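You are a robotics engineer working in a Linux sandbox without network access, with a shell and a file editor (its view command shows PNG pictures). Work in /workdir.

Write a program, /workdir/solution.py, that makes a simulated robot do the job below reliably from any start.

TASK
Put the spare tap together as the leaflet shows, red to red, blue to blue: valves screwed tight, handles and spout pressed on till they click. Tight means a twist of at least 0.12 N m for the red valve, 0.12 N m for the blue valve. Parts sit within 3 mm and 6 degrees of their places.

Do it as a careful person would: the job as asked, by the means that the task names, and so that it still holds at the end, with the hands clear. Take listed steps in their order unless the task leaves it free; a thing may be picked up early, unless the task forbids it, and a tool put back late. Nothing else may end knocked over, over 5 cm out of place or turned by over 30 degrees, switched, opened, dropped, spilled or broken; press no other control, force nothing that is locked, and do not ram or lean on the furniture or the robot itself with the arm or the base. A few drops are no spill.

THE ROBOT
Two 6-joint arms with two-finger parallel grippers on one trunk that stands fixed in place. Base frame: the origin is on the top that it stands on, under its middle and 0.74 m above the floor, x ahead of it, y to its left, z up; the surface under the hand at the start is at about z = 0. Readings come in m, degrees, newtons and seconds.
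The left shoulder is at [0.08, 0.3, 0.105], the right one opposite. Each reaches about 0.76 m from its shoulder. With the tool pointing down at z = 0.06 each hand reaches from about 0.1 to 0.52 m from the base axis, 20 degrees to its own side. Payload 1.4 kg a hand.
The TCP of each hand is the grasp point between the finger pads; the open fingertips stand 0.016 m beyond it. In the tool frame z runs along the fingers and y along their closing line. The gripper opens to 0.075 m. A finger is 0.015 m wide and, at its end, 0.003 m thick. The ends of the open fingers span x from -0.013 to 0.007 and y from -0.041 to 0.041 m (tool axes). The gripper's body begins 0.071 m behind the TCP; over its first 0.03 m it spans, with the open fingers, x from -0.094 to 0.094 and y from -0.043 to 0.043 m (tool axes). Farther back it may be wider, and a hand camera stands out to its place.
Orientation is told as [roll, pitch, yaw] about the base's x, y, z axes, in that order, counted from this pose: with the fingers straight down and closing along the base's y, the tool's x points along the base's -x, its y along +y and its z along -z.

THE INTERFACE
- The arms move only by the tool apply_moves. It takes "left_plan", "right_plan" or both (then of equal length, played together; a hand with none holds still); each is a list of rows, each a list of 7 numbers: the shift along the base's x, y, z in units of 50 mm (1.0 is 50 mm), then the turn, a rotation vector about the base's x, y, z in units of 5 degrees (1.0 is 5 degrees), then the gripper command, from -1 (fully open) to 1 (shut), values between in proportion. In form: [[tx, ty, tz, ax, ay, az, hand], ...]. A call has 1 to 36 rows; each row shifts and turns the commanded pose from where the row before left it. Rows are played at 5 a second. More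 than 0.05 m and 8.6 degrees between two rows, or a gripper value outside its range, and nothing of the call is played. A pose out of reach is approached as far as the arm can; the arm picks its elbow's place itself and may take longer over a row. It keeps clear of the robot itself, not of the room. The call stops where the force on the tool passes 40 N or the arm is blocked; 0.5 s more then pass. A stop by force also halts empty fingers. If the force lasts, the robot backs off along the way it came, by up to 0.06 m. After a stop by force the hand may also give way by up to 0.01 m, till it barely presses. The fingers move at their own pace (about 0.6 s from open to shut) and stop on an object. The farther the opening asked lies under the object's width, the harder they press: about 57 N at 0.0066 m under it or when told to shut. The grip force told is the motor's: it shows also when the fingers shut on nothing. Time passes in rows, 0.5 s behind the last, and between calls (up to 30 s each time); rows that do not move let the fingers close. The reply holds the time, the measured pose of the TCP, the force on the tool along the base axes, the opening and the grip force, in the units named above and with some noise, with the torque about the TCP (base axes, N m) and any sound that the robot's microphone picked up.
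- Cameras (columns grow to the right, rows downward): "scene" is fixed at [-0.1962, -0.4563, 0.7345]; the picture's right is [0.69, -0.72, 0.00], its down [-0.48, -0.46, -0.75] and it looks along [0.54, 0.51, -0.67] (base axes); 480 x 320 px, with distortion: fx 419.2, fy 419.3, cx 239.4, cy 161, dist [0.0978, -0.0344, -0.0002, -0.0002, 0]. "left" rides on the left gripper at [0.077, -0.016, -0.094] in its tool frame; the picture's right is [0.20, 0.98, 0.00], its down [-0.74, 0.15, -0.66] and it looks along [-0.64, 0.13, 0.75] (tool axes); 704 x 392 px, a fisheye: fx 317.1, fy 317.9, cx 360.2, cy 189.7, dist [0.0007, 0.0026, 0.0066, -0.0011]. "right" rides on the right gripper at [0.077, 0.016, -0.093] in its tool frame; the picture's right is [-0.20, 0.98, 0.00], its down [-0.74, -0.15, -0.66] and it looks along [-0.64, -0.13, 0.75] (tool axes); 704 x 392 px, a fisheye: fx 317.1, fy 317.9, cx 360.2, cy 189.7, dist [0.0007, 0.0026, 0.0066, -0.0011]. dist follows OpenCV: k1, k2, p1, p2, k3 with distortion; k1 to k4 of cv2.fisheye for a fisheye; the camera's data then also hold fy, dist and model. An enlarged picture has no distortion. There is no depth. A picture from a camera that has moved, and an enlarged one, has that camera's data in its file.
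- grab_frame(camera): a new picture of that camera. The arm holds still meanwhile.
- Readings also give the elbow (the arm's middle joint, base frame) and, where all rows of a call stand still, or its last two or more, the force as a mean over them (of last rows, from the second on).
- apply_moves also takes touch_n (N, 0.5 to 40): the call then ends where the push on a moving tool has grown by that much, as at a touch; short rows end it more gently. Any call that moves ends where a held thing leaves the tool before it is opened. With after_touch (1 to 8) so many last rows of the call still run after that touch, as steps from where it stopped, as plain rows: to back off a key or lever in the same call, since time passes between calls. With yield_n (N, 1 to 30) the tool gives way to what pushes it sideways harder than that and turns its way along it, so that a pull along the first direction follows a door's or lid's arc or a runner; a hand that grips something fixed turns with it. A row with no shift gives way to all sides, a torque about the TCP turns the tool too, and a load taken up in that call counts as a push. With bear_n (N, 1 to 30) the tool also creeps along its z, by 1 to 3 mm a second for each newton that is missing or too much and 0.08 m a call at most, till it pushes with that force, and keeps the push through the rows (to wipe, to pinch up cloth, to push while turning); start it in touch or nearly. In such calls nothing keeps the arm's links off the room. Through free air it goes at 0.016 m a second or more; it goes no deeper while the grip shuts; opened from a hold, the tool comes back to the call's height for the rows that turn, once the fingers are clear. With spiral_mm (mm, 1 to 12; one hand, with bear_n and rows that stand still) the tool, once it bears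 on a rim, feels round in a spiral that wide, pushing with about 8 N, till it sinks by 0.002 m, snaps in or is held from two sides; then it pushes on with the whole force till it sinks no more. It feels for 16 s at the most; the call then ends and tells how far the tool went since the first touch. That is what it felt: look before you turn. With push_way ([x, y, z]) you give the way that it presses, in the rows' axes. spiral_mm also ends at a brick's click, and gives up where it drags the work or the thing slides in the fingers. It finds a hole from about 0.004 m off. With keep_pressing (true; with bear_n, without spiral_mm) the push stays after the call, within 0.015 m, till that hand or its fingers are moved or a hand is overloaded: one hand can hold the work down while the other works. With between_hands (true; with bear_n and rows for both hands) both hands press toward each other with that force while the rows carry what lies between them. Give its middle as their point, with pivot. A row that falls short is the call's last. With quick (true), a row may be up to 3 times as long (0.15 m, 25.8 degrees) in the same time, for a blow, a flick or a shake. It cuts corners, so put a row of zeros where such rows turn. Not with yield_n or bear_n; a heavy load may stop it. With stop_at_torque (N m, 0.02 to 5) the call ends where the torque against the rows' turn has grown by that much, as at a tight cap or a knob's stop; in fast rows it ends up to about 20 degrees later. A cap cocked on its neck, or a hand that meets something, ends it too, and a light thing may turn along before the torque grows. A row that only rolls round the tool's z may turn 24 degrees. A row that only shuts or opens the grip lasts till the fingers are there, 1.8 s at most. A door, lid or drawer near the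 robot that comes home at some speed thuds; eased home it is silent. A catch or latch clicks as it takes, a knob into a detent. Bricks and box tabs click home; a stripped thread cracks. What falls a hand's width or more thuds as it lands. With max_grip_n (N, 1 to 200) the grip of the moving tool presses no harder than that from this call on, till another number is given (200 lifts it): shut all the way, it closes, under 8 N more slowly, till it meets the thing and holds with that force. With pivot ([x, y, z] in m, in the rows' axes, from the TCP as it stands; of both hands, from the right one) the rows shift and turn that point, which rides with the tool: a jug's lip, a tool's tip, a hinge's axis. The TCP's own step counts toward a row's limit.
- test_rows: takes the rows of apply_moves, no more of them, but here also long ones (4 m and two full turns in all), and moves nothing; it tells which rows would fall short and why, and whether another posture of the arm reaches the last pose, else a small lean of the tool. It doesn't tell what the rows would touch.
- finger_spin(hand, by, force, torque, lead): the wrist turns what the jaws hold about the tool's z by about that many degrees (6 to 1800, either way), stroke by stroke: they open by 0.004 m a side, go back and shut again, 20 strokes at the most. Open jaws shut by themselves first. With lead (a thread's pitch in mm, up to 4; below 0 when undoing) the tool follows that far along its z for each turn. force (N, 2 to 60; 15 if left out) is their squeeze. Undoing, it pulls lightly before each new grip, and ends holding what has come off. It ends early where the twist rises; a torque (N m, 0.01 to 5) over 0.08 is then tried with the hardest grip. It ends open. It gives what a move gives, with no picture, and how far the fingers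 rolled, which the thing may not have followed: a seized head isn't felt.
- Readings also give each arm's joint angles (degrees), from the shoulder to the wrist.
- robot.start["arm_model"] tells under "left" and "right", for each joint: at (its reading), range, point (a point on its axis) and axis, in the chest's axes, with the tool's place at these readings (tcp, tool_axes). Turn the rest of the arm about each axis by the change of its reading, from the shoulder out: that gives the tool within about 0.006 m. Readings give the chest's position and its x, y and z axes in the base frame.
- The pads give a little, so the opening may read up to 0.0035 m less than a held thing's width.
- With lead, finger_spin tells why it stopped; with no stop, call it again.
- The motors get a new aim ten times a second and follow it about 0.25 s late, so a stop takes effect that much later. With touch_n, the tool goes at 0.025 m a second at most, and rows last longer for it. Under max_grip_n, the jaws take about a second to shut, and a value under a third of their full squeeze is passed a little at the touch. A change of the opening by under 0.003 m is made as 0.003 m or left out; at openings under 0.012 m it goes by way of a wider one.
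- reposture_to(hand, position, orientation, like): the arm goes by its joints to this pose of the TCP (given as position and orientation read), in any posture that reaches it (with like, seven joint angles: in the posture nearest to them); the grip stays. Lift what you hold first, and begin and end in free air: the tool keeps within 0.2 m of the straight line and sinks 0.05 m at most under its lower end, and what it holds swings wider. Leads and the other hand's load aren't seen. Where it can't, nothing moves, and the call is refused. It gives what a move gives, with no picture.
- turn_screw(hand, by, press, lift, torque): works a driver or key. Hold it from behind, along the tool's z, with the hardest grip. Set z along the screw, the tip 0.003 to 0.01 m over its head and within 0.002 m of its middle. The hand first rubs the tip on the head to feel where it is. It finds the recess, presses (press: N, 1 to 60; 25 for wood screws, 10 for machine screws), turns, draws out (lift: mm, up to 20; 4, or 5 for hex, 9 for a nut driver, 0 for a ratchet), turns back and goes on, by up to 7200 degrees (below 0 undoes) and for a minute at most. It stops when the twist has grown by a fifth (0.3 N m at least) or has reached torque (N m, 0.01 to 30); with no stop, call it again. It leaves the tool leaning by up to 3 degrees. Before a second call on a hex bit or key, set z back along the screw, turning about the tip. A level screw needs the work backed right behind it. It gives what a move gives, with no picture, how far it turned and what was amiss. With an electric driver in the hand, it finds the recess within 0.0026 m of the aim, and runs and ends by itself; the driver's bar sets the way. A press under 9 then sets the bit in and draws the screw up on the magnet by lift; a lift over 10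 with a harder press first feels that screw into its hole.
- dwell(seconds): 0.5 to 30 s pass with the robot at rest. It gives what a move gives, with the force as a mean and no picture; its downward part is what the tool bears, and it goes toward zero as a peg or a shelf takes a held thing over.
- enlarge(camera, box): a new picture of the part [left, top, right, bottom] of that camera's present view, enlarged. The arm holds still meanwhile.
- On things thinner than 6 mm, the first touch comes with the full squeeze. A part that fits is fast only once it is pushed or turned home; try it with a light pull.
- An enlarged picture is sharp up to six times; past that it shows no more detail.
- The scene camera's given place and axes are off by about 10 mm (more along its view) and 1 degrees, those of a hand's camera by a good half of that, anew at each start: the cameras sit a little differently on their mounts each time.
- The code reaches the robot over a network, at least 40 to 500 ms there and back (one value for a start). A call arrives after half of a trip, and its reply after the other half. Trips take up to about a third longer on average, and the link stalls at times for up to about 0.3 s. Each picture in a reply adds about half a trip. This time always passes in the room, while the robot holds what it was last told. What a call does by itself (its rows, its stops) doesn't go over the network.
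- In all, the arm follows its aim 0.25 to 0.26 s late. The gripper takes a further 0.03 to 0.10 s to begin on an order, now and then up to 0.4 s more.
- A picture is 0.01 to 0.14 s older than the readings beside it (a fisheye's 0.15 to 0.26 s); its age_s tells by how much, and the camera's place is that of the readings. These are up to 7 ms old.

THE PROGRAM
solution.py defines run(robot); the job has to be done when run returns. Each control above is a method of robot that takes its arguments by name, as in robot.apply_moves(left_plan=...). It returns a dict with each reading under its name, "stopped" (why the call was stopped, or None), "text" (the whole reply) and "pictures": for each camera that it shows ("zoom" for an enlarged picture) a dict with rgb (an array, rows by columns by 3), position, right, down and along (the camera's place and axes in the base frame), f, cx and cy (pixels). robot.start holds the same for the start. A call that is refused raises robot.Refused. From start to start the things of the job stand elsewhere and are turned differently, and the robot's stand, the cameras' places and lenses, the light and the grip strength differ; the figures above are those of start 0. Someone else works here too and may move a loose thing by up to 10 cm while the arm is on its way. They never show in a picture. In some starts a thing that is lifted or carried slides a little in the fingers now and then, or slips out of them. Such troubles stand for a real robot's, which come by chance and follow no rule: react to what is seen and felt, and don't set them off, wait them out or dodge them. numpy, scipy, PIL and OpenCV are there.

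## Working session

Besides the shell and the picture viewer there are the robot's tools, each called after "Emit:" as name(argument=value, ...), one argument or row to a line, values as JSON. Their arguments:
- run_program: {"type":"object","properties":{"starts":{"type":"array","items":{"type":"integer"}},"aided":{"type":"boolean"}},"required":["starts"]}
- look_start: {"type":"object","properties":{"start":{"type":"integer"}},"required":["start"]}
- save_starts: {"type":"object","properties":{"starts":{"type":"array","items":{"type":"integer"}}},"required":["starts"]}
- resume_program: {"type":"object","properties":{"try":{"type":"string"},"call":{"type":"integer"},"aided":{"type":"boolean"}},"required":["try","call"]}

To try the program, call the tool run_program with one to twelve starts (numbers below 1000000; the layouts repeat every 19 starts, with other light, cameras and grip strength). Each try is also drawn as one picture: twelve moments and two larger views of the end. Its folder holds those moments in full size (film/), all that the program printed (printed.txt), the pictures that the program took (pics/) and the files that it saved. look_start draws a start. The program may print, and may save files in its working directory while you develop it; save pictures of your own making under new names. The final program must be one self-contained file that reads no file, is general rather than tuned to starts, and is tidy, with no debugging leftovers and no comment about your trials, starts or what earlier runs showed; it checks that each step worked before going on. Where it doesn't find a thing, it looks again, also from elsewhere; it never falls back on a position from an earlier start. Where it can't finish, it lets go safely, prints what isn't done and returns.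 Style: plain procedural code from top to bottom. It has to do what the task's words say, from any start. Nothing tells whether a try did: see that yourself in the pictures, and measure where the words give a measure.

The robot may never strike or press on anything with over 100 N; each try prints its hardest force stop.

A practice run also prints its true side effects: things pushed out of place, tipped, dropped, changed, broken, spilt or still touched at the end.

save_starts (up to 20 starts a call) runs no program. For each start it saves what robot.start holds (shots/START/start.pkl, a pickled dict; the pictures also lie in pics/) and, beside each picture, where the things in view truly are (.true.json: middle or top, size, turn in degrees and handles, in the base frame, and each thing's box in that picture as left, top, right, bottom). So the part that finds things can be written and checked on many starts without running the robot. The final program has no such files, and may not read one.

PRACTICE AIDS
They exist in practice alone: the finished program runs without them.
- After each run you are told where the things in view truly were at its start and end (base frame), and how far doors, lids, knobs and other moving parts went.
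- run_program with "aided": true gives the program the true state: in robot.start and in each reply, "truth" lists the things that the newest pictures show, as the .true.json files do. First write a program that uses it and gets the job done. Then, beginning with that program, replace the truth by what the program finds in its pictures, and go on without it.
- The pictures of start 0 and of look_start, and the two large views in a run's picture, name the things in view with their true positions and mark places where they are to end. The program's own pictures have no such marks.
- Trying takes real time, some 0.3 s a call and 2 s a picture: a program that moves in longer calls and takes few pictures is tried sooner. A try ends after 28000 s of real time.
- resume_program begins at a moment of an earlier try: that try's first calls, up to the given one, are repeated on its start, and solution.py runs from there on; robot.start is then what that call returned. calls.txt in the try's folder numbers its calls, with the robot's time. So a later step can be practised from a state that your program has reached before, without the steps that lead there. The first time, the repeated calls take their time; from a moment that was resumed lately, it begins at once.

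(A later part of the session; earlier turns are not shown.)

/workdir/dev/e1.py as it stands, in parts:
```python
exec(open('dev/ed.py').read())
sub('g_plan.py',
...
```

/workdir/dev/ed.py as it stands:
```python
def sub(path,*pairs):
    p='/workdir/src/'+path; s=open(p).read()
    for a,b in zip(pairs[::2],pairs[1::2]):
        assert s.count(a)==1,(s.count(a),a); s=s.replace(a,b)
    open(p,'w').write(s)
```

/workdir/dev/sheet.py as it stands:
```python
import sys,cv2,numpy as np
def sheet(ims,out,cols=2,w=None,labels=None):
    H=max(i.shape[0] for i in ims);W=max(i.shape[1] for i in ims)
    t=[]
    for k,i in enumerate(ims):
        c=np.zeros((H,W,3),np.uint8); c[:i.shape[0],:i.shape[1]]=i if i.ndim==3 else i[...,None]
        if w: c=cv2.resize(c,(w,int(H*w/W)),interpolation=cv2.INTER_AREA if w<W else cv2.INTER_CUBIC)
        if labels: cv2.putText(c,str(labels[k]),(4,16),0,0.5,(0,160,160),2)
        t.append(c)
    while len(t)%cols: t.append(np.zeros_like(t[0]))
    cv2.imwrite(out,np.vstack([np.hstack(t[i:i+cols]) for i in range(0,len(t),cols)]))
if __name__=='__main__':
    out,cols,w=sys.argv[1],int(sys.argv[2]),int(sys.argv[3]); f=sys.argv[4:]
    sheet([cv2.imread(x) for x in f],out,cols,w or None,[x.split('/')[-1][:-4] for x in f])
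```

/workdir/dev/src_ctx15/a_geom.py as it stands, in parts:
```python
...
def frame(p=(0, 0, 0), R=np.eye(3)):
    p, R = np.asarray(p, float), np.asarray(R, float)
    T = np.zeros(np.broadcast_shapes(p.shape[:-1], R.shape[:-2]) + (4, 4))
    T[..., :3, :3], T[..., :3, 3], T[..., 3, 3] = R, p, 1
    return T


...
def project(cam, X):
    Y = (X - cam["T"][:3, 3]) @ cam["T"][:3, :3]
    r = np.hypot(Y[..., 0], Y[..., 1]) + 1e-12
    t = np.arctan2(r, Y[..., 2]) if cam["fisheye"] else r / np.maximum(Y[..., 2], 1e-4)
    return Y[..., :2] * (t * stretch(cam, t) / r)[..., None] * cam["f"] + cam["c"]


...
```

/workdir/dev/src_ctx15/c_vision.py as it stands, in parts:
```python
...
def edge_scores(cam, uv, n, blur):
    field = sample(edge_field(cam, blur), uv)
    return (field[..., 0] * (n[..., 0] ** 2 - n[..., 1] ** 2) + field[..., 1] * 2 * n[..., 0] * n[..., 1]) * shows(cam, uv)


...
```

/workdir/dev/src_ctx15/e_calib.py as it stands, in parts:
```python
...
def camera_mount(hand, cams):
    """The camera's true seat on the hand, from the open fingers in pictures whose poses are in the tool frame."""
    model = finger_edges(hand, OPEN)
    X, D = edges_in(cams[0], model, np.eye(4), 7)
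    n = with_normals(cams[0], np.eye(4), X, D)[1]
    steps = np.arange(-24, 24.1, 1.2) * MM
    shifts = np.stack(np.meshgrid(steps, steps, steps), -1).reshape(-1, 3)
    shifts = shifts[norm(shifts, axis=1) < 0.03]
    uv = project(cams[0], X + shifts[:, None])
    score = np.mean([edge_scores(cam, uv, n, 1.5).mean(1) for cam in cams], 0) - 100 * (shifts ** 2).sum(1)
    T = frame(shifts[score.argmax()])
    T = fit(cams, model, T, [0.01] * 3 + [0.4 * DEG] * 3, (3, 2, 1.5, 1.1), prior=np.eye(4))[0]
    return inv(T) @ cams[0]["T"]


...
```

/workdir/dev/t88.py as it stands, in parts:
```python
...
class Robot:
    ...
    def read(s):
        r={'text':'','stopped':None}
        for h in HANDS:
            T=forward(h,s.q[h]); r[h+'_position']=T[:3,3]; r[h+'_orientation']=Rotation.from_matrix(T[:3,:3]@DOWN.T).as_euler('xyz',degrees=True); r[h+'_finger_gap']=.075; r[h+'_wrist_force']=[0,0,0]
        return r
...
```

```bash
cd /workdir && grep -n -B22 -A12 "#449" runs/056_start64/log.txt | cut -c1-220; ls runs/056_start64 | grep -E "_44[0-9]_|_45[0-2]_"
```

```text
300-   eased [ 0.7 -0.5  5.9]
301-== mark on_red_handle call 432 t 933.5
302-   d172 fit tap q=0.71 n=274 moved [-2.7 -1.  -0.7 -0.7  0.5 -0.1]
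303-   d173 fit tap q=0.71 n=274 moved [-2.4 -0.8 -0.5 -0.6  0.5 -0.1]
304-   d174 fit handle q=0.53 n=169 moved [ 0.7  0.4 -5.2  1.6 -0.6  0. ]
305-   d175 fit handle q=0.65 n=667 moved [-1.2 -0.6  5.   0.3  1.1  0.1]
306-   d176 fit handle q=0.65 n=601 moved [-0.9 -0.4 -0.2  0.1  0.7  0. ]
307-seat red handle [-0.55 -0.3  -0.27  1.89  0.52  0.2 ]
308-== mark blue_handle call 435 t 938.0
309-   d177 fit tap q=0.66 n=376 moved [-5.4 -2.3 -2.7  0.5  0.9 -0.2]
310-   d178 fit handle q=0.49 n=158 moved [-6.  -2.2 -7.5  1.1  0.4  1.4]
311-   d179 fit handle q=0.49 n=158 moved [ 0.   0.6 -7.6  1.1  0.5  1.3]
312-   d180 fit handle q=0.52 n=148 moved [ -5.7  -1.8 -12.    1.3   0.4   1.9]
313-   d181 fit handle q=0.61 n=664 moved [-1.  -1.   8.5 -1.1  0.4 -2.6]
314-   d182 fit handle q=0.60 n=664 moved [-1.  -0.4 -3.3 -1.1  0.3 -2.6]
315-score 1.7930223007182717
316-blue handle {'opening': 0.056, 'width': 0.026, 'cost': 0.0, 'seats': True, 'score': 1.7930223007182717, 'hand': 'right', 'to_seat': True} [ 0.  0. -1.] [ 0.28 -0.09  0.11]
317-   d183 fit handle q=0.48 n=184 moved [ 6.5  4.  -4.1 -0.   1.   1.8]
318-   d184 fit handle q=0.52 n=659 moved [-2.3  0.6  5.3 -0.3 -0.4  0.1]
319-   d185 fit handle q=0.53 n=660 moved [ 1.   0.2 -0.2 -0.3 -0.4  0.3]
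320-   d186 fit handle q=0.48 n=216 moved [ 1.3 -0.8 -1.9  0.1  1.   0.5]
321-   d187 fit handle q=0.57 n=691 moved [-0.7  0.4  2.1  0.  -0.9 -0.3]
322:   #449 right {'max_grip_n': 200} F [-1.2, -1.8, 2.7] gap 0.027 | stopped in row 1 (right hand): the force on the tool passed its limit at 40 N (the readings are from after the stop)
323-gap 0.027 0.026 [-1.2 -1.8  2.7]
324-   d188 fit handle q=0.46 n=166 moved [ 1.   0.5 -1.3 -2.4  8.3 -4.8]
325-   d189 fit handle q=0.44 n=581 moved [ 2.5  0.3  0.  -1.2  5.6  4.6]
326-== mark over_blue_handle call 453 t 986.2
327-   d190 fit tap q=0.59 n=545 moved [-1.4  1.5 -0.9 -0.1  0.8  0.1]
328-   d191 fit handle q=0.50 n=159 moved [ 0.5 -0.2 -0.6  0.4  3.6  1.7]
329-   d192 fit handle q=0.54 n=563 moved [-1.5  0.2  1.6 -0.1 -0.8 -0.8]
330-miss [-2.18 -2.79 12.1  -1.99  1.58  1.32]
331-   d193 fit tap q=0.58 n=565 moved [-0.6  0.5 -0.9 -0.2  0.7 -0.1]
332-   d194 fit handle q=0.51 n=159 moved [ 1.3 -0.1 -1.5  0.4  0.7  0.5]
333-   d195 fit handle q=0.57 n=565 moved [-1.2  0.1  1.5 -0.4 -0.5  0.1]
334-miss [-0.33  0.25 -0.73  0.01  0.2   0.12]
d183_442_handle.jpg
d184_443_handle.jpg
d185_443_handle.jpg
d186_446_handle.jpg
d187_447_handle.jpg
d188_451_handle.jpg
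d189_452_handle.jpg
```

```bash
cd /workdir && python3 dev/sheet.py v/a.jpg 2 640 runs/056_start64/d186_446_handle.jpg runs/056_start64/d187_447_handle.jpg runs/056_start64/d188_451_handle.jpg runs/056_start64/d189_452_handle.jpg; grep -h "^gap 0.02[5-9]" runs/056_*/log.txt | sort | uniq | head -30; grep -h -A2 "^gap 0.02[4-9] 0.026" runs/056_*/log.txt | grep "fit handle" | cut -c1-100 | head -50
```

```text
gap 0.0252 0.022 [-1.  -0.5 -0.4]
gap 0.0252 0.022 [-1.8 -1.2  0.7]
gap 0.0254 0.022 [-0.5  0.6 -0.2]
gap 0.0257 0.022 [0.7 1.  1.5]
gap 0.0262 0.026 [ 0.1 -0.1  0.9]
gap 0.0262 0.026 [-0.1  0.7  3.7]
gap 0.0265 0.026 [ 0.8 -0.6  3.5]
gap 0.0265 0.026 [-0.1  0.5  2.1]
gap 0.0265 0.026 [-0.1 -0.8  3.3]
gap 0.0266 0.026 [0.  0.1 1.7]
gap 0.0267 0.026 [-1.1 -0.9  4.5]
gap 0.0269 0.026 [-0.7 -0.2  4. ]
gap 0.027 0.026 [ 0.7 -1.   4.6]
gap 0.027 0.026 [ 0.8 -0.1  3.9]
gap 0.027 0.026 [-0.3  0.7  4.3]
gap 0.027 0.026 [-1.2 -1.8  2.7]
gap 0.0273 0.026 [ 0.9 -0.3  3.3]
gap 0.0274 0.026 [-1.4  0.4  3.2]
gap 0.0275 0.026 [0.4 0.3 4.4]
gap 0.0276 0.026 [-0.2  0.   4.2]
gap 0.0277 0.026 [-0.5 -0.9  2.7]
gap 0.0277 0.026 [-1.  -1.3 -0.4]
gap 0.0278 0.026 [0.4 0.1 6.1]
gap 0.0282 0.026 [0.2 2.9 8.3]
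gap 0.0283 0.026 [ 0.9 -0.4  3.9]
gap 0.0289 0.026 [ 1.1 -0.2  6.1]
gap 0.0297 0.026 [ 0.9 -0.9  0.7]
   d178 fit handle q=0.52 n=159 moved [ 3.4  0.3 -3.3 -0.3  4.9  0.1]
   d179 fit handle q=0.57 n=570 moved [-2.3  0.1  2.1  0.2 -1.2 -0.3]
   d136 fit handle q=0.51 n=160 moved [ 2.8  0.6 -2.3 -1.   5.9 -1.4]
   d137 fit handle q=0.52 n=542 moved [-1.1  0.1  1.3  0.1 -0.4  0.5]
   d160 fit handle q=0.42 n=158 moved [ 6.  -0.7 -6.6  3.3 18.6 -3.1]
   d161 fit handle q=0.39 n=594 moved [-1.6 -1.1  3.4  5.   6.  -0.9]
   d188 fit handle q=0.46 n=166 moved [ 1.   0.5 -1.3 -2.4  8.3 -4.8]
   d189 fit handle q=0.44 n=581 moved [ 2.5  0.3  0.  -1.2  5.6  4.6]
```

View /workdir/v/a.jpg

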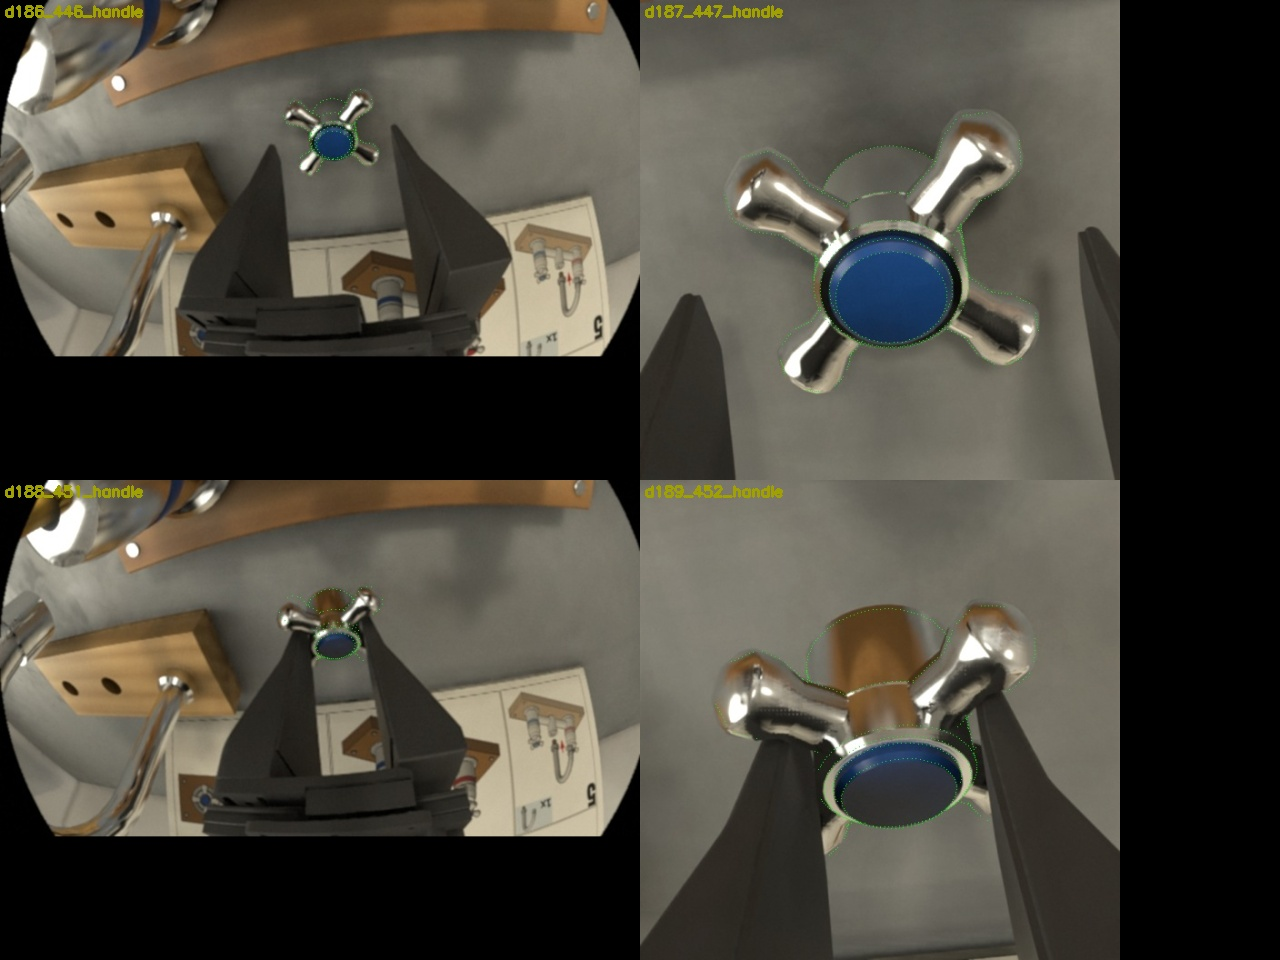

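```bash
cd /workdir && python3 - <<'E'
exec(open('dev/ed.py').read())
sub('e_calib.py','''    uv = project(cams[0], X + shifts[:, None])
    score = np.mean([edge_scores(cam, uv, n, 1.5).mean(1) for cam in cams], 0) - 100 * (shifts ** 2).sum(1)
    T = frame(shifts[score.argmax()])
''','''    score = -100 * (shifts ** 2).sum(1)
    for chunk in np.array_split(np.arange(len(shifts)), 60):
        uv = project(cams[0], X + shifts[chunk, None])
        score[chunk] += np.mean([edge_scores(cam, uv, n, 1.5).mean(1) for cam in cams], 0)
    T = frame(shifts[score.argmax()])
''')
E
python3 dev/t88.py 056_start65 | head -9; for s in 50 51 53 54 55 56 57 59 61 62 64; do echo "== $s"; grep -E "^!!|would meet|travel missed|spiral|pop|rake|aside|likeliest|stopped in" runs/056_start$s/log.txt | grep -v "torque against\|stop_at_torque" | cut -c1-190; done
```

```text
camera_mount peak 129 MB rss 244 1.5s
camera_mount peak 129 MB rss 244 1.5s
find_tap peak 194 MB rss 329 13.0s
find_leaflet peak 206 MB rss 347 1.1s
holder flat/toppled 0.79 0.0
note_holder peak 148 MB rss 347 7.2s
agreed peak 185 MB rss 347 0.4s
agreed peak 165 MB rss 347 2.3s
agreed peak 156 MB rss 347 0.9s
== 50
   #33 right {} F [0.4, -0.4, -0.9] gap 0.0 | stopped in row 5 (right hand): the held thing left the tool
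!! red valve: the red valve has slipped from the fingers
likeliest red valve [0.78 0.78 0.78 0.78 0.78 0.   0.   0.   0.   0.   0.   0.  ] [ 301.95 -245.86   10.46] [-0.99  0.01 -0.12]
   #51 right {} F [0.1, -0.5, -0.7] gap 0.0 | stopped in row 5 (right hand): the held thing left the tool
!! red valve: the red valve has slipped from the fingers
likeliest red valve [0.79 0.79 0.78 0.78 0.78 0.78 0.31 0.31 0.3  0.29 0.29 0.28] [ 310.8  -245.17   14.01] [-0.98 -0.01 -0.18]
!! DONE 7
== 51
!! DONE 7
== 53
   #387 left {} F [-0.6, -0.9, -0.1] gap 0.0 | stopped in row 9 (left hand): the held thing left the tool
!! red handle: the left arm was stopped on its way: stopped in row 9 (left hand): the held thing left the tool; the commanded pose is now the measured one
likeliest red handle [0.55 0.55 0.55 0.55 0.54 0.54 0.28 0.27 0.27 0.26 0.26 0.26] [219.21 450.96  18.07] [-0.6   0.56  0.58]
likeliest red handle [0.59 0.59 0.59 0.59 0.59 0.59 0.59 0.5  0.46 0.45 0.44 0.42] [360.36 164.65  12.19] [-0.  0.  1.]
!! DONE 7
== 54
   #72 left {'bear_n': 8, 'spiral_mm': 4} F [-0.8, -1.3, 0.9] gap 0.0253 | the left tool went since the first touch: [-0.0012, -0.0014, -0.008] stopped in row 10 (left hand): it sank and bea
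!! DONE 7
== 55
likeliest blue handle [0.61 0.59 0.59 0.34 0.33 0.33 0.33 0.32 0.32 0.31 0.3  0.3 ] [159.16 301.56  13.38] [-0.05 -0.05  1.  ]
!! blue handle: the blue handle isn't where it was
!! DONE 7
== 56
   #38 right {} F [1.5, 0.6, 0.8] gap 0.0 | stopped in row 7 (right hand): the held thing left the tool
!! red valve: the right arm was stopped on its way: stopped in row 7 (right hand): the held thing left the tool; the commanded pose is now the measured one
likeliest red valve [0.75 0.75 0.75 0.75 0.75 0.75 0.75 0.   0.   0.   0.   0.  ] [ 446.55 -271.5     9.21] [-0.99 -0.   -0.16]
!! DONE 7
== 57
!! DONE 7
== 59
!! DONE 7
== 61
!! DONE 7
== 62
   #389 left {'bear_n': 8, 'spiral_mm': 4} F [-0.1, -0.4, 1.6] gap 0.0273 | the left tool went since the first touch: [-0.0004, 0.0, -0.0127] stopped in row 10 (left hand): it sank and bears
!! DONE 7
== 64
   #150 left {} F [-0.5, -0.9, -0.6] gap 0.0 | stopped in row 5 (left hand): the held thing left the tool
!! blue valve: the blue valve has slipped from the fingers
likeliest blue valve [0.75 0.75 0.75 0.75 0.75 0.   0.   0.   0.   0.   0.   0.  ] [218.45 -49.    11.75] [-0.99 -0.01 -0.15]
travel missed [ 10.97  45.77  54.22  73.23  -9.64 -95.63] [ 10.95  51.07  44.75  79.13  -9.73 -95.79] [array([-4.01, 51.45, 39.31, 81.46,  7.85, 76.9 ]), array([ 10.95,  51.07,  44.75,  79.1
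   #449 right {'max_grip_n': 200} F [-1.2, -1.8, 2.7] gap 0.027 | stopped in row 1 (right hand): the force on the tool passed its limit at 40 N (the readings are from after the stop)
!! DONE 7Traceback (most recent call last):
  File "/workdir/dev/t88.py", line 36, in <module>
    for n in job['parts']: plan_transfer(job,n)
                           ~~~~~~~~~~~~~^^^^^^^
  File "/workdir/dev/t88.py", line 27, in g
    tracemalloc.reset_peak(); t=time.process_time(); r=f(*a,**k); print(name,'peak %d MB'%(tracemalloc.get_traced_memory()[1]/1e6),'rss %d'%(resource.getrusage(0).ru_maxrss/1e3),'%.1fs'%(time.process_time()-t),flush=True); return r
                                                                  ~~~~~^^^^^^^^^^^^^^^^^^^^^^^^^^^^^^^^^^^^^^^^^^^^^^^^^^^^^^^^^^^^^^^^^^^^^^^^^^^^^^^^^^^^^^^^^^^^^^^^^^^^^^^^^^^^^^^^^^^^^^^^^^^^^^^^^^^^^^^^^^^^^^^^^^^^^^
BrokenPipeError: [Errno 32] Broken pipe
Exception ignored on flushing sys.stdout:
BrokenPipeError: [Errno 32] Broken pipe
```

```bash
cd /workdir && for s in 50 51 53 54 55 56 57 59 61 62 64; do echo "== $s"; grep -E "^(stroke|twist|seat (red|blue) valve)" runs/056_start$s/log.txt | awk '/^stroke/{n++; last=$3; next} /^twist/{t=t" "$2"@"$4; next} {print n" strokes, last "last":"t, $0; n=0; t=""}' | cut -c1-200; done; grep -n -B12 -A6 "isn't where" runs/056_start55/log.txt | cut -c1-170
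```

```text
== 50
10 strokes, last 8: 0.17@9 0.23@12 0.19@14 0.23@18 0.49@19 seat red valve [-0.34  0.83  0.58 -0.38 -1.59  0.  ]
9 strokes, last 102: 0.12@104 0.2@107 0.2@109 0.22@113 0.5@114 seat blue valve [ 0.48  0.12  0.31  0.69 -0.65 -0.  ]
== 51
9 strokes, last 116: 0.15@117 0.16@120 0.18@123 0.24@126 0.46@128 seat red valve [-0.25 -0.61  0.29  1.11  0.83  0.  ]
10 strokes, last 18: 0.35@19 seat blue valve [-0.05  0.    0.85  0.66  0.21  0.  ]
== 53
9 strokes, last 118: 0.16@119 0.21@121 0.19@124 0.2@127 0.22@130 0.47@131 seat red valve [ 0.24 -0.15 -0.9   0.88 -1.26 -0.  ]
9 strokes, last 99: 0.15@100 0.16@102 0.15@106 0.17@108 0.56@109 seat blue valve [ 0.55 -0.53  1.19 -0.43  0.6   0.  ]
== 54
9 strokes, last 107: 0.16@108 0.21@111 0.2@114 0.58@114 seat red valve [-0.09  1.3   0.7  -0.78 -1.37 -0.  ]
9 strokes, last 105: 0.12@106 0.18@109 0.22@112 0.19@115 0.23@118 0.43@120 seat blue valve [ 0.02  0.44  1.23  0.59 -0.81 -0.  ]
== 55
10 strokes, last 3: 0.09@118 0.1@120 0.15@124 0.11@127 0.04@130 -0.06@134 -0.12@137 0.08@139 0.13@142 0.17@145 0.15@147 0.09@4 0.05@7 0.02@10 -0.02@14 -0.15@17 0.08@19 0.07@23 0.12@25 0.17@28 0.24@31 
10 strokes, last 18: 0.12@20 0.19@22 0.14@25 0.13@29 0.17@31 0.48@33 seat blue valve [-0.91  0.06  0.43  0.34  0.28  0.  ]
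== 56
9 strokes, last 100: 0.15@101 0.19@103 0.2@106 0.22@109 0.22@112 0.61@113 seat red valve [ 0.88  0.12  1.18 -1.03  0.4   0.  ]
9 strokes, last 97: 0.13@99 0.15@102 0.15@105 0.21@108 0.27@110 0.7@111 seat blue valve [ 0.05 -0.19  1.81  0.48  1.    0.  ]
== 57
10 strokes, last 3: 0.13@111 0.12@114 0.22@116 0.19@119 0.21@122 0.23@125 0.18@128 0.12@131 0.15@135 0.11@138 0.01@141 -0.2@145 0.09@3 0.16@6 0.24@8 0.21@11 0.11@15 -0.01@18 -0.02@22 -0.21@26 -0.12@28
9 strokes, last 114: 0.15@115 0.18@118 0.19@121 0.16@124 0.25@127 0.66@128 seat blue valve [ 0.22  0.06  0.7   0.82 -0.78  0.  ]
== 59
10 strokes, last 14: 0.18@14 0.21@17 0.5@19 seat red valve [-0.73 -0.11 -0.5   1.07  0.17  0.  ]
9 strokes, last 97: 0.25@98 0.19@101 0.62@103 seat blue valve [ 0.87  0.12 -0.7   0.55 -0.53 -0.  ]
== 61
9 strokes, last 106: 0.16@107 0.13@109 0.21@112 0.16@115 0.18@118 0.45@119 seat red valve [ 0.07  1.09 -0.35 -0.75 -1.42  0.  ]
9 strokes, last 110: 0.12@110 0.1@113 0.27@116 0.18@119 0.44@121 seat blue valve [-0.11  0.69  1.15  0.41 -0.76 -0.  ]
== 62
9 strokes, last 110: 0.2@111 0.2@113 0.22@116 0.16@119 0.54@121 seat red valve [ 0.04 -0.2  -0.49 -1.38 -1.06 -0.  ]
9 strokes, last 116: 0.14@118 0.18@121 0.19@124 0.22@126 0.24@129 0.68@131 seat blue valve [-0.79  0.53  0.5   0.5  -0.47 -0.  ]
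== 64
10 strokes, last 14: 0.15@15 0.2@17 0.22@21 0.6@22 seat red valve [-0.21 -0.04  1.36  0.79 -0.56  0.  ]
9 strokes, last 107: 0.16@108 0.19@111 0.25@114 0.2@117 0.18@119 0.6@121 seat blue valve [-0.71  0.06  0.65 -0.13  0.25 -0.  ]
316-   #439 left {'bear_n': 2} F [-0.4, -1.0, 2.4] gap 0.0437 | 
317-put down [-0.85 -1.23  2.1  -0.25  0.08 -0.38]
318-   d163 fit tap q=0.75 n=132 moved [ 0.2  0.5  1.5  0.4 -0.4 -0.2]
319-   d164 fit handle q=0.67 n=189 moved [-0.   1.3  2.6  0.   0.7 -0.8]
320-   d165 fit handle q=0.66 n=189 moved [-0.3 -0.2  2.3 -0.2  0.8  2.1]
321-   d166 fit handle q=0.66 n=190 moved [-0.1  1.3  2.9  0.1  1.1 -0.7]
322-   d167 fit handle q=0.65 n=713 moved [ 0.6 -0.2 -0.9  0.4 -1.  -1.6]
323-score 1.8267266562743294
324-blue handle {'opening': 0.056, 'width': 0.026, 'cost': 0.08163265306122448, 'seats': True, 'score': 1.8267266562743294, 'hand': 'left', 'to_seat': True} [-0.17  0.   
325-   d168 fit handle q=0.59 n=182 moved [-1.2  2.2 -2.6 -0.3  0.2  3.7]
326-   d169 fit handle q=0.57 n=639 moved [ 0.3  0.   0.2  0.9 -0.2 -1.4]
327-   d170 fit handle q=0.59 n=211 moved [-0.1 -0.4  0.4 -0.5  0.1  0.2]
328:!! blue handle: the blue handle isn't where it was
329-holder flat/toppled 0.81 0.0
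330-   d171 fit tap q=0.77 n=446 moved [ 0.7  0.2 -2.7  0.6  0.3  0.1]
331-   d172 fit handle q=0.60 n=188 moved [ 1.6 -0.7  1.2 -0.4 -0.1 -0.4]
332-   d173 fit handle q=0.59 n=185 moved [-0.1  0.5 -0.4 -0.2  0.3  2.2]
333-   d174 fit handle q=0.59 n=188 moved [ 1.6 -0.7  0.8 -0.7 -0.1 -0.4]
334-   d175 fit handle q=0.62 n=655 moved [-0.4 -0.2 -1.5  0.2  0.   2.2]
```

```bash
cd /workdir; ls; ls src dev; for s in 55 57; do echo == $s; grep -E "^(stroke|twist|seat red valve)" runs/056_start$s/log.txt | cut -c1-900; done
```

```text
dev
pics
runs
shots
solution.py
src
start0
v
dev:
base.py
best_024.py
best_025.py
best_033.py
build.sh
cam.py
e1.py
ed.py
env.py
exp1.py
exp10.py
exp11.py
exp12.py
exp13.py
exp14.py
exp15.py
exp16.py
exp17.py
exp18.py
exp2.py
exp3.py
exp4.py
exp5.py
exp6.py
exp7.py
exp8.py
exp9.py
final.sh
fit.py
hooks.py
lg.sh
mini.py
mont.py
new1.py
odd.py
old_parts.py
run_survey.py
seg.sh
sheet.py
src_ctx10a
src_ctx11
src_ctx12
src_ctx13
src_ctx15
src_ctx6
src_ctx8
src_ctx9
t1.py
t10.py
t11.py
t12.py
t13.py
t14.py
t15.py
t16.py
t17.py
t18.py
t19.py
t2.py
t20.py
t21.py
t22.py
t23.py
t24.py
t25.py
t26.py
t27.py
t28.py
t29.py
t3.py
t30.py
t31.py
t32.py
t33.py
t34.py
t35.py
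t36.py
t37.py
t38.py
t39.py
t4.py
t40.py
t41.py
t42.py
t43.py
t44.py
t45.py
t46.py
t47.py
t5.py
t50.py
t51.py
t52.py
t53.py
t54.py
t55.py
t6.py
t60.py
t61.py
t62.py
t63.py
t64.py
t65.py
t66.py
t67.py
t68.py
t69.py
t7.py
t70.py
t71.py
t72.py
t73.py
t74.py
t75.py
t76.py
t77.py
t78.py
t79.py
t8.py
t80.py
t81.py
t82.py
t83.py
t84.py
t85.py
t86.py
t87.py
t88.py
t9.py
util.py

src:
a_geom.py
b_models.py
b_parts.py
c_vision.py
d_arm.py
e_calib.py
f_find.py
g_plan.py
h_act.py
i_steps.py
j_run.py
== 55
stroke 0.0244 119 5.3 [-0.4 -1.3  1.4]
stroke 0.0244 120 4.7 [ 1.4 -1.2  3.7]
stroke 0.0244 120 4.0 [0.1 1.3 2.3]
stroke 0.0244 119 3.3 [ 1.  -0.3 -0.5]
stroke 0.0244 120 2.7 [-1.2  0.8 -0.5]
stroke 0.0244 120 2.0 [ 2.2 -1.5  3.2]
stroke 0.0244 120 1.4 [ 1.1 -0.6  1.8]
stroke 0.0244 119 0.7 [-0.1 -1.   6.2]
stroke 0.0242 117 0.0 [-0.9  0.6 -0.2]
twist 0.09 0.0239 118 [ 0.7  0.  -0.6]
twist 0.1 0.0239 120 [-0.8  1.   0. ]
twist 0.15 0.0237 124 [2.1 0.8 0.4]
twist 0.11 0.0234 127 [ 1.2 -1.5  3.8]
twist 0.04 0.0231 130 [ 0.5 -1.6  1.4]
twist -0.06 0.0229 134 [-0.1 -0.1  1.6]
twist -0.12 0.0213 137 [ 0.5 -2.   3.2]
twist 0.08 0.0211 139 [-0.9 -1.7  4.6]
twist 0.13 0.0211 142 [ 0.  -3.1  6.2]
twist 0.17 0.0211 145 [ 1.2 -2.5  2.8]
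twist 0.15 0.0211 147 [-2.2 -3.3  3.9]
stroke 0.0242 3 0.0 [ 2.8 -1.1  0.8]
twist 0.09 0.0237 4 [0.2 0.  1.5]
twist 0.05 0.0234 7 [1.  0.  1.4]
twist 0.02 0.0231 10 [2.6 1.9 6.1]
twist -0.02 0.0226 14 [1.3 2.1 3.2]
twist -0.15 0.0213 17 [5.  0.5 6.2]
twist 0.08 0.0211 19 [3.  3.1 7.6]
twist 0.07 0.0211 23 [ 5.   3.  10.1]
twist 0.12 0.0211 25 [3.  2.4 7.4]
twist 0.17 0.0211 28 [5.1 3.1 8.7]
twist 0.24 0.0211 31 [5.3 3.7 5.2]
twist 0.2 0.0211 34 [4.6 3.1 4.9]
twist 0.29 0.0211 37 [5.9 2.4 6. ]
twist 0.57 0.0213 38 [5.3 1.5 7.2]
seat red valve [-0.17  0.16  1.25 -0.83 -0.19 -0.  ]
stroke 0.0244 119 5.3 [1.9 1.7 0.3]
stroke 0.0244 120 4.7 [-0.6 -1.4 -0.1]
stroke 0.0244 120 4.0 [-0.1 -0.8 -1.1]
stroke 0.0244 119 3.3 [0.8 0.6 1.6]
stroke 0.0244 120 2.7 [0.8 1.8 5.1]
stroke 0.0244 120 2.0 [1.5 1.4 0.5]
stroke 0.0244 119 1.4 [0.6 0.6 2.9]
stroke 0.0244 119 0.7 [-0.9 -1.1  0.1]
stroke 0.0237 119 0.0 [1.8 0.3 1.1]
stroke 0.0216 18 0.0 [-0.2  0.3  0. ]
twist 0.12 0.0211 20 [-1.3 -0.6 -0.2]
twist 0.19 0.0211 22 [-0.1 -1.7 -0.3]
twist 0.14 0.0211 25 [ 0.1  0.6 -2.7]
twist 0.13 0.0211 29 [-1.9 -0.4 -2.1]
twist 0.17 0.0211 31 [-2.2  1.   0.1]
twist 0.48 0.0211 33 [-3.8 -1.1 -4.2]
== 57
stroke 0.0246 120 5.3 [-1.2 -0.4  1.2]
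stroke 0.0246 120 4.7 [ 0.4 -2.6  6.7]
stroke 0.0246 120 4.0 [ 0.8 -1.1  1. ]
stroke 0.0246 119 3.3 [-1.4 -1.3  3.2]
stroke 0.0246 120 2.7 [-0.7 -1.7  9.1]
stroke 0.0246 120 2.0 [ 0.1 -1.6  1.8]
stroke 0.0246 120 1.3 [ 0.9 -1.6  4.1]
stroke 0.0246 119 0.7 [ 1.3 -0.9  2.1]
stroke 0.0246 110 0.1 [-1.   1.3  0.3]
twist 0.13 0.024 111 [ 0.9 -1.4  3.5]
twist 0.12 0.024 114 [-0.4 -3.7  9.6]
twist 0.22 0.024 116 [ 1.6 -2.9 12.3]
twist 0.19 0.024 119 [-0.4 -4.  15.2]
twist 0.21 0.024 122 [-0.5 -3.9 13.9]
twist 0.23 0.024 125 [-0.9 -3.4 13.8]
twist 0.18 0.024 128 [-1.6 -4.4 15. ]
twist 0.12 0.0237 131 [-1.3 -3.7 14.1]
twist 0.15 0.0234 135 [-1.1 -3.3 14.3]
twist 0.11 0.0231 138 [-0.7 -4.5 13.2]
twist 0.01 0.0228 141 [-1.6 -4.1 11.8]
twist -0.2 0.0219 145 [-1.8 -2.4  8.4]
stroke 0.0246 3 0.1 [ 1.7 -0.8  2.4]
twist 0.09 0.024 3 [-0.4 -0.4  0.2]
twist 0.16 0.024 6 [ 2.2 -0.6 -0.3]
twist 0.24 0.024 8 [ 0.3 -1.  -2.5]
twist 0.21 0.0237 11 [ 0.5 -1.1 -4.5]
twist 0.11 0.0237 15 [ 0.9 -2.  -4. ]
twist -0.01 0.0231 18 [ 1.  -1.8 -3.6]
twist -0.02 0.0225 22 [ 0.8 -1.2 -5.4]
twist -0.21 0.0216 26 [ 2.8 -2.2 -3.3]
twist -0.12 0.0213 28 [ 0.8 -1.  -2.2]
twist 0.19 0.0213 30 [ 5.3 -2.   2.7]
twist 0.33 0.021 32 [ 2.9 -0.5  0. ]
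twist 0.53 0.021 34 [3.3 0.5 0.7]
seat red valve [ 0.59  0.06  0.32 -1.45  0.1   0.  ]
stroke 0.0216 119 5.3 [ 0.8 -2.   3.2]
stroke 0.0216 120 4.7 [ 1.3 -2.7  2.7]
stroke 0.0216 120 4.0 [ 0.8 -2.2  1.4]
stroke 0.0216 120 3.3 [ 1.7 -2.   3.6]
stroke 0.0216 120 2.7 [ 1.5 -1.7  4.8]
stroke 0.0216 120 2.0 [-0.2  0.5  1.1]
stroke 0.0216 119 1.4 [ 0.4 -3.   5.9]
stroke 0.0216 120 0.7 [ 1.4 -2.5  3.9]
stroke 0.0216 114 0.1 [ 0.5  1.2 -0.8]
twist 0.15 0.021 115 [ 1.8 -0.7  1.9]
twist 0.18 0.021 118 [ 0.8 -0.3  2.7]
twist 0.19 0.021 121 [ 1.4 -1.4  5.2]
twist 0.16 0.021 124 [0.4 0.9 2.3]
twist 0.25 0.021 127 [ 1.8 -2.3  5.4]
twist 0.66 0.0213 128 [ 2.5 -2.5  5.4]
```

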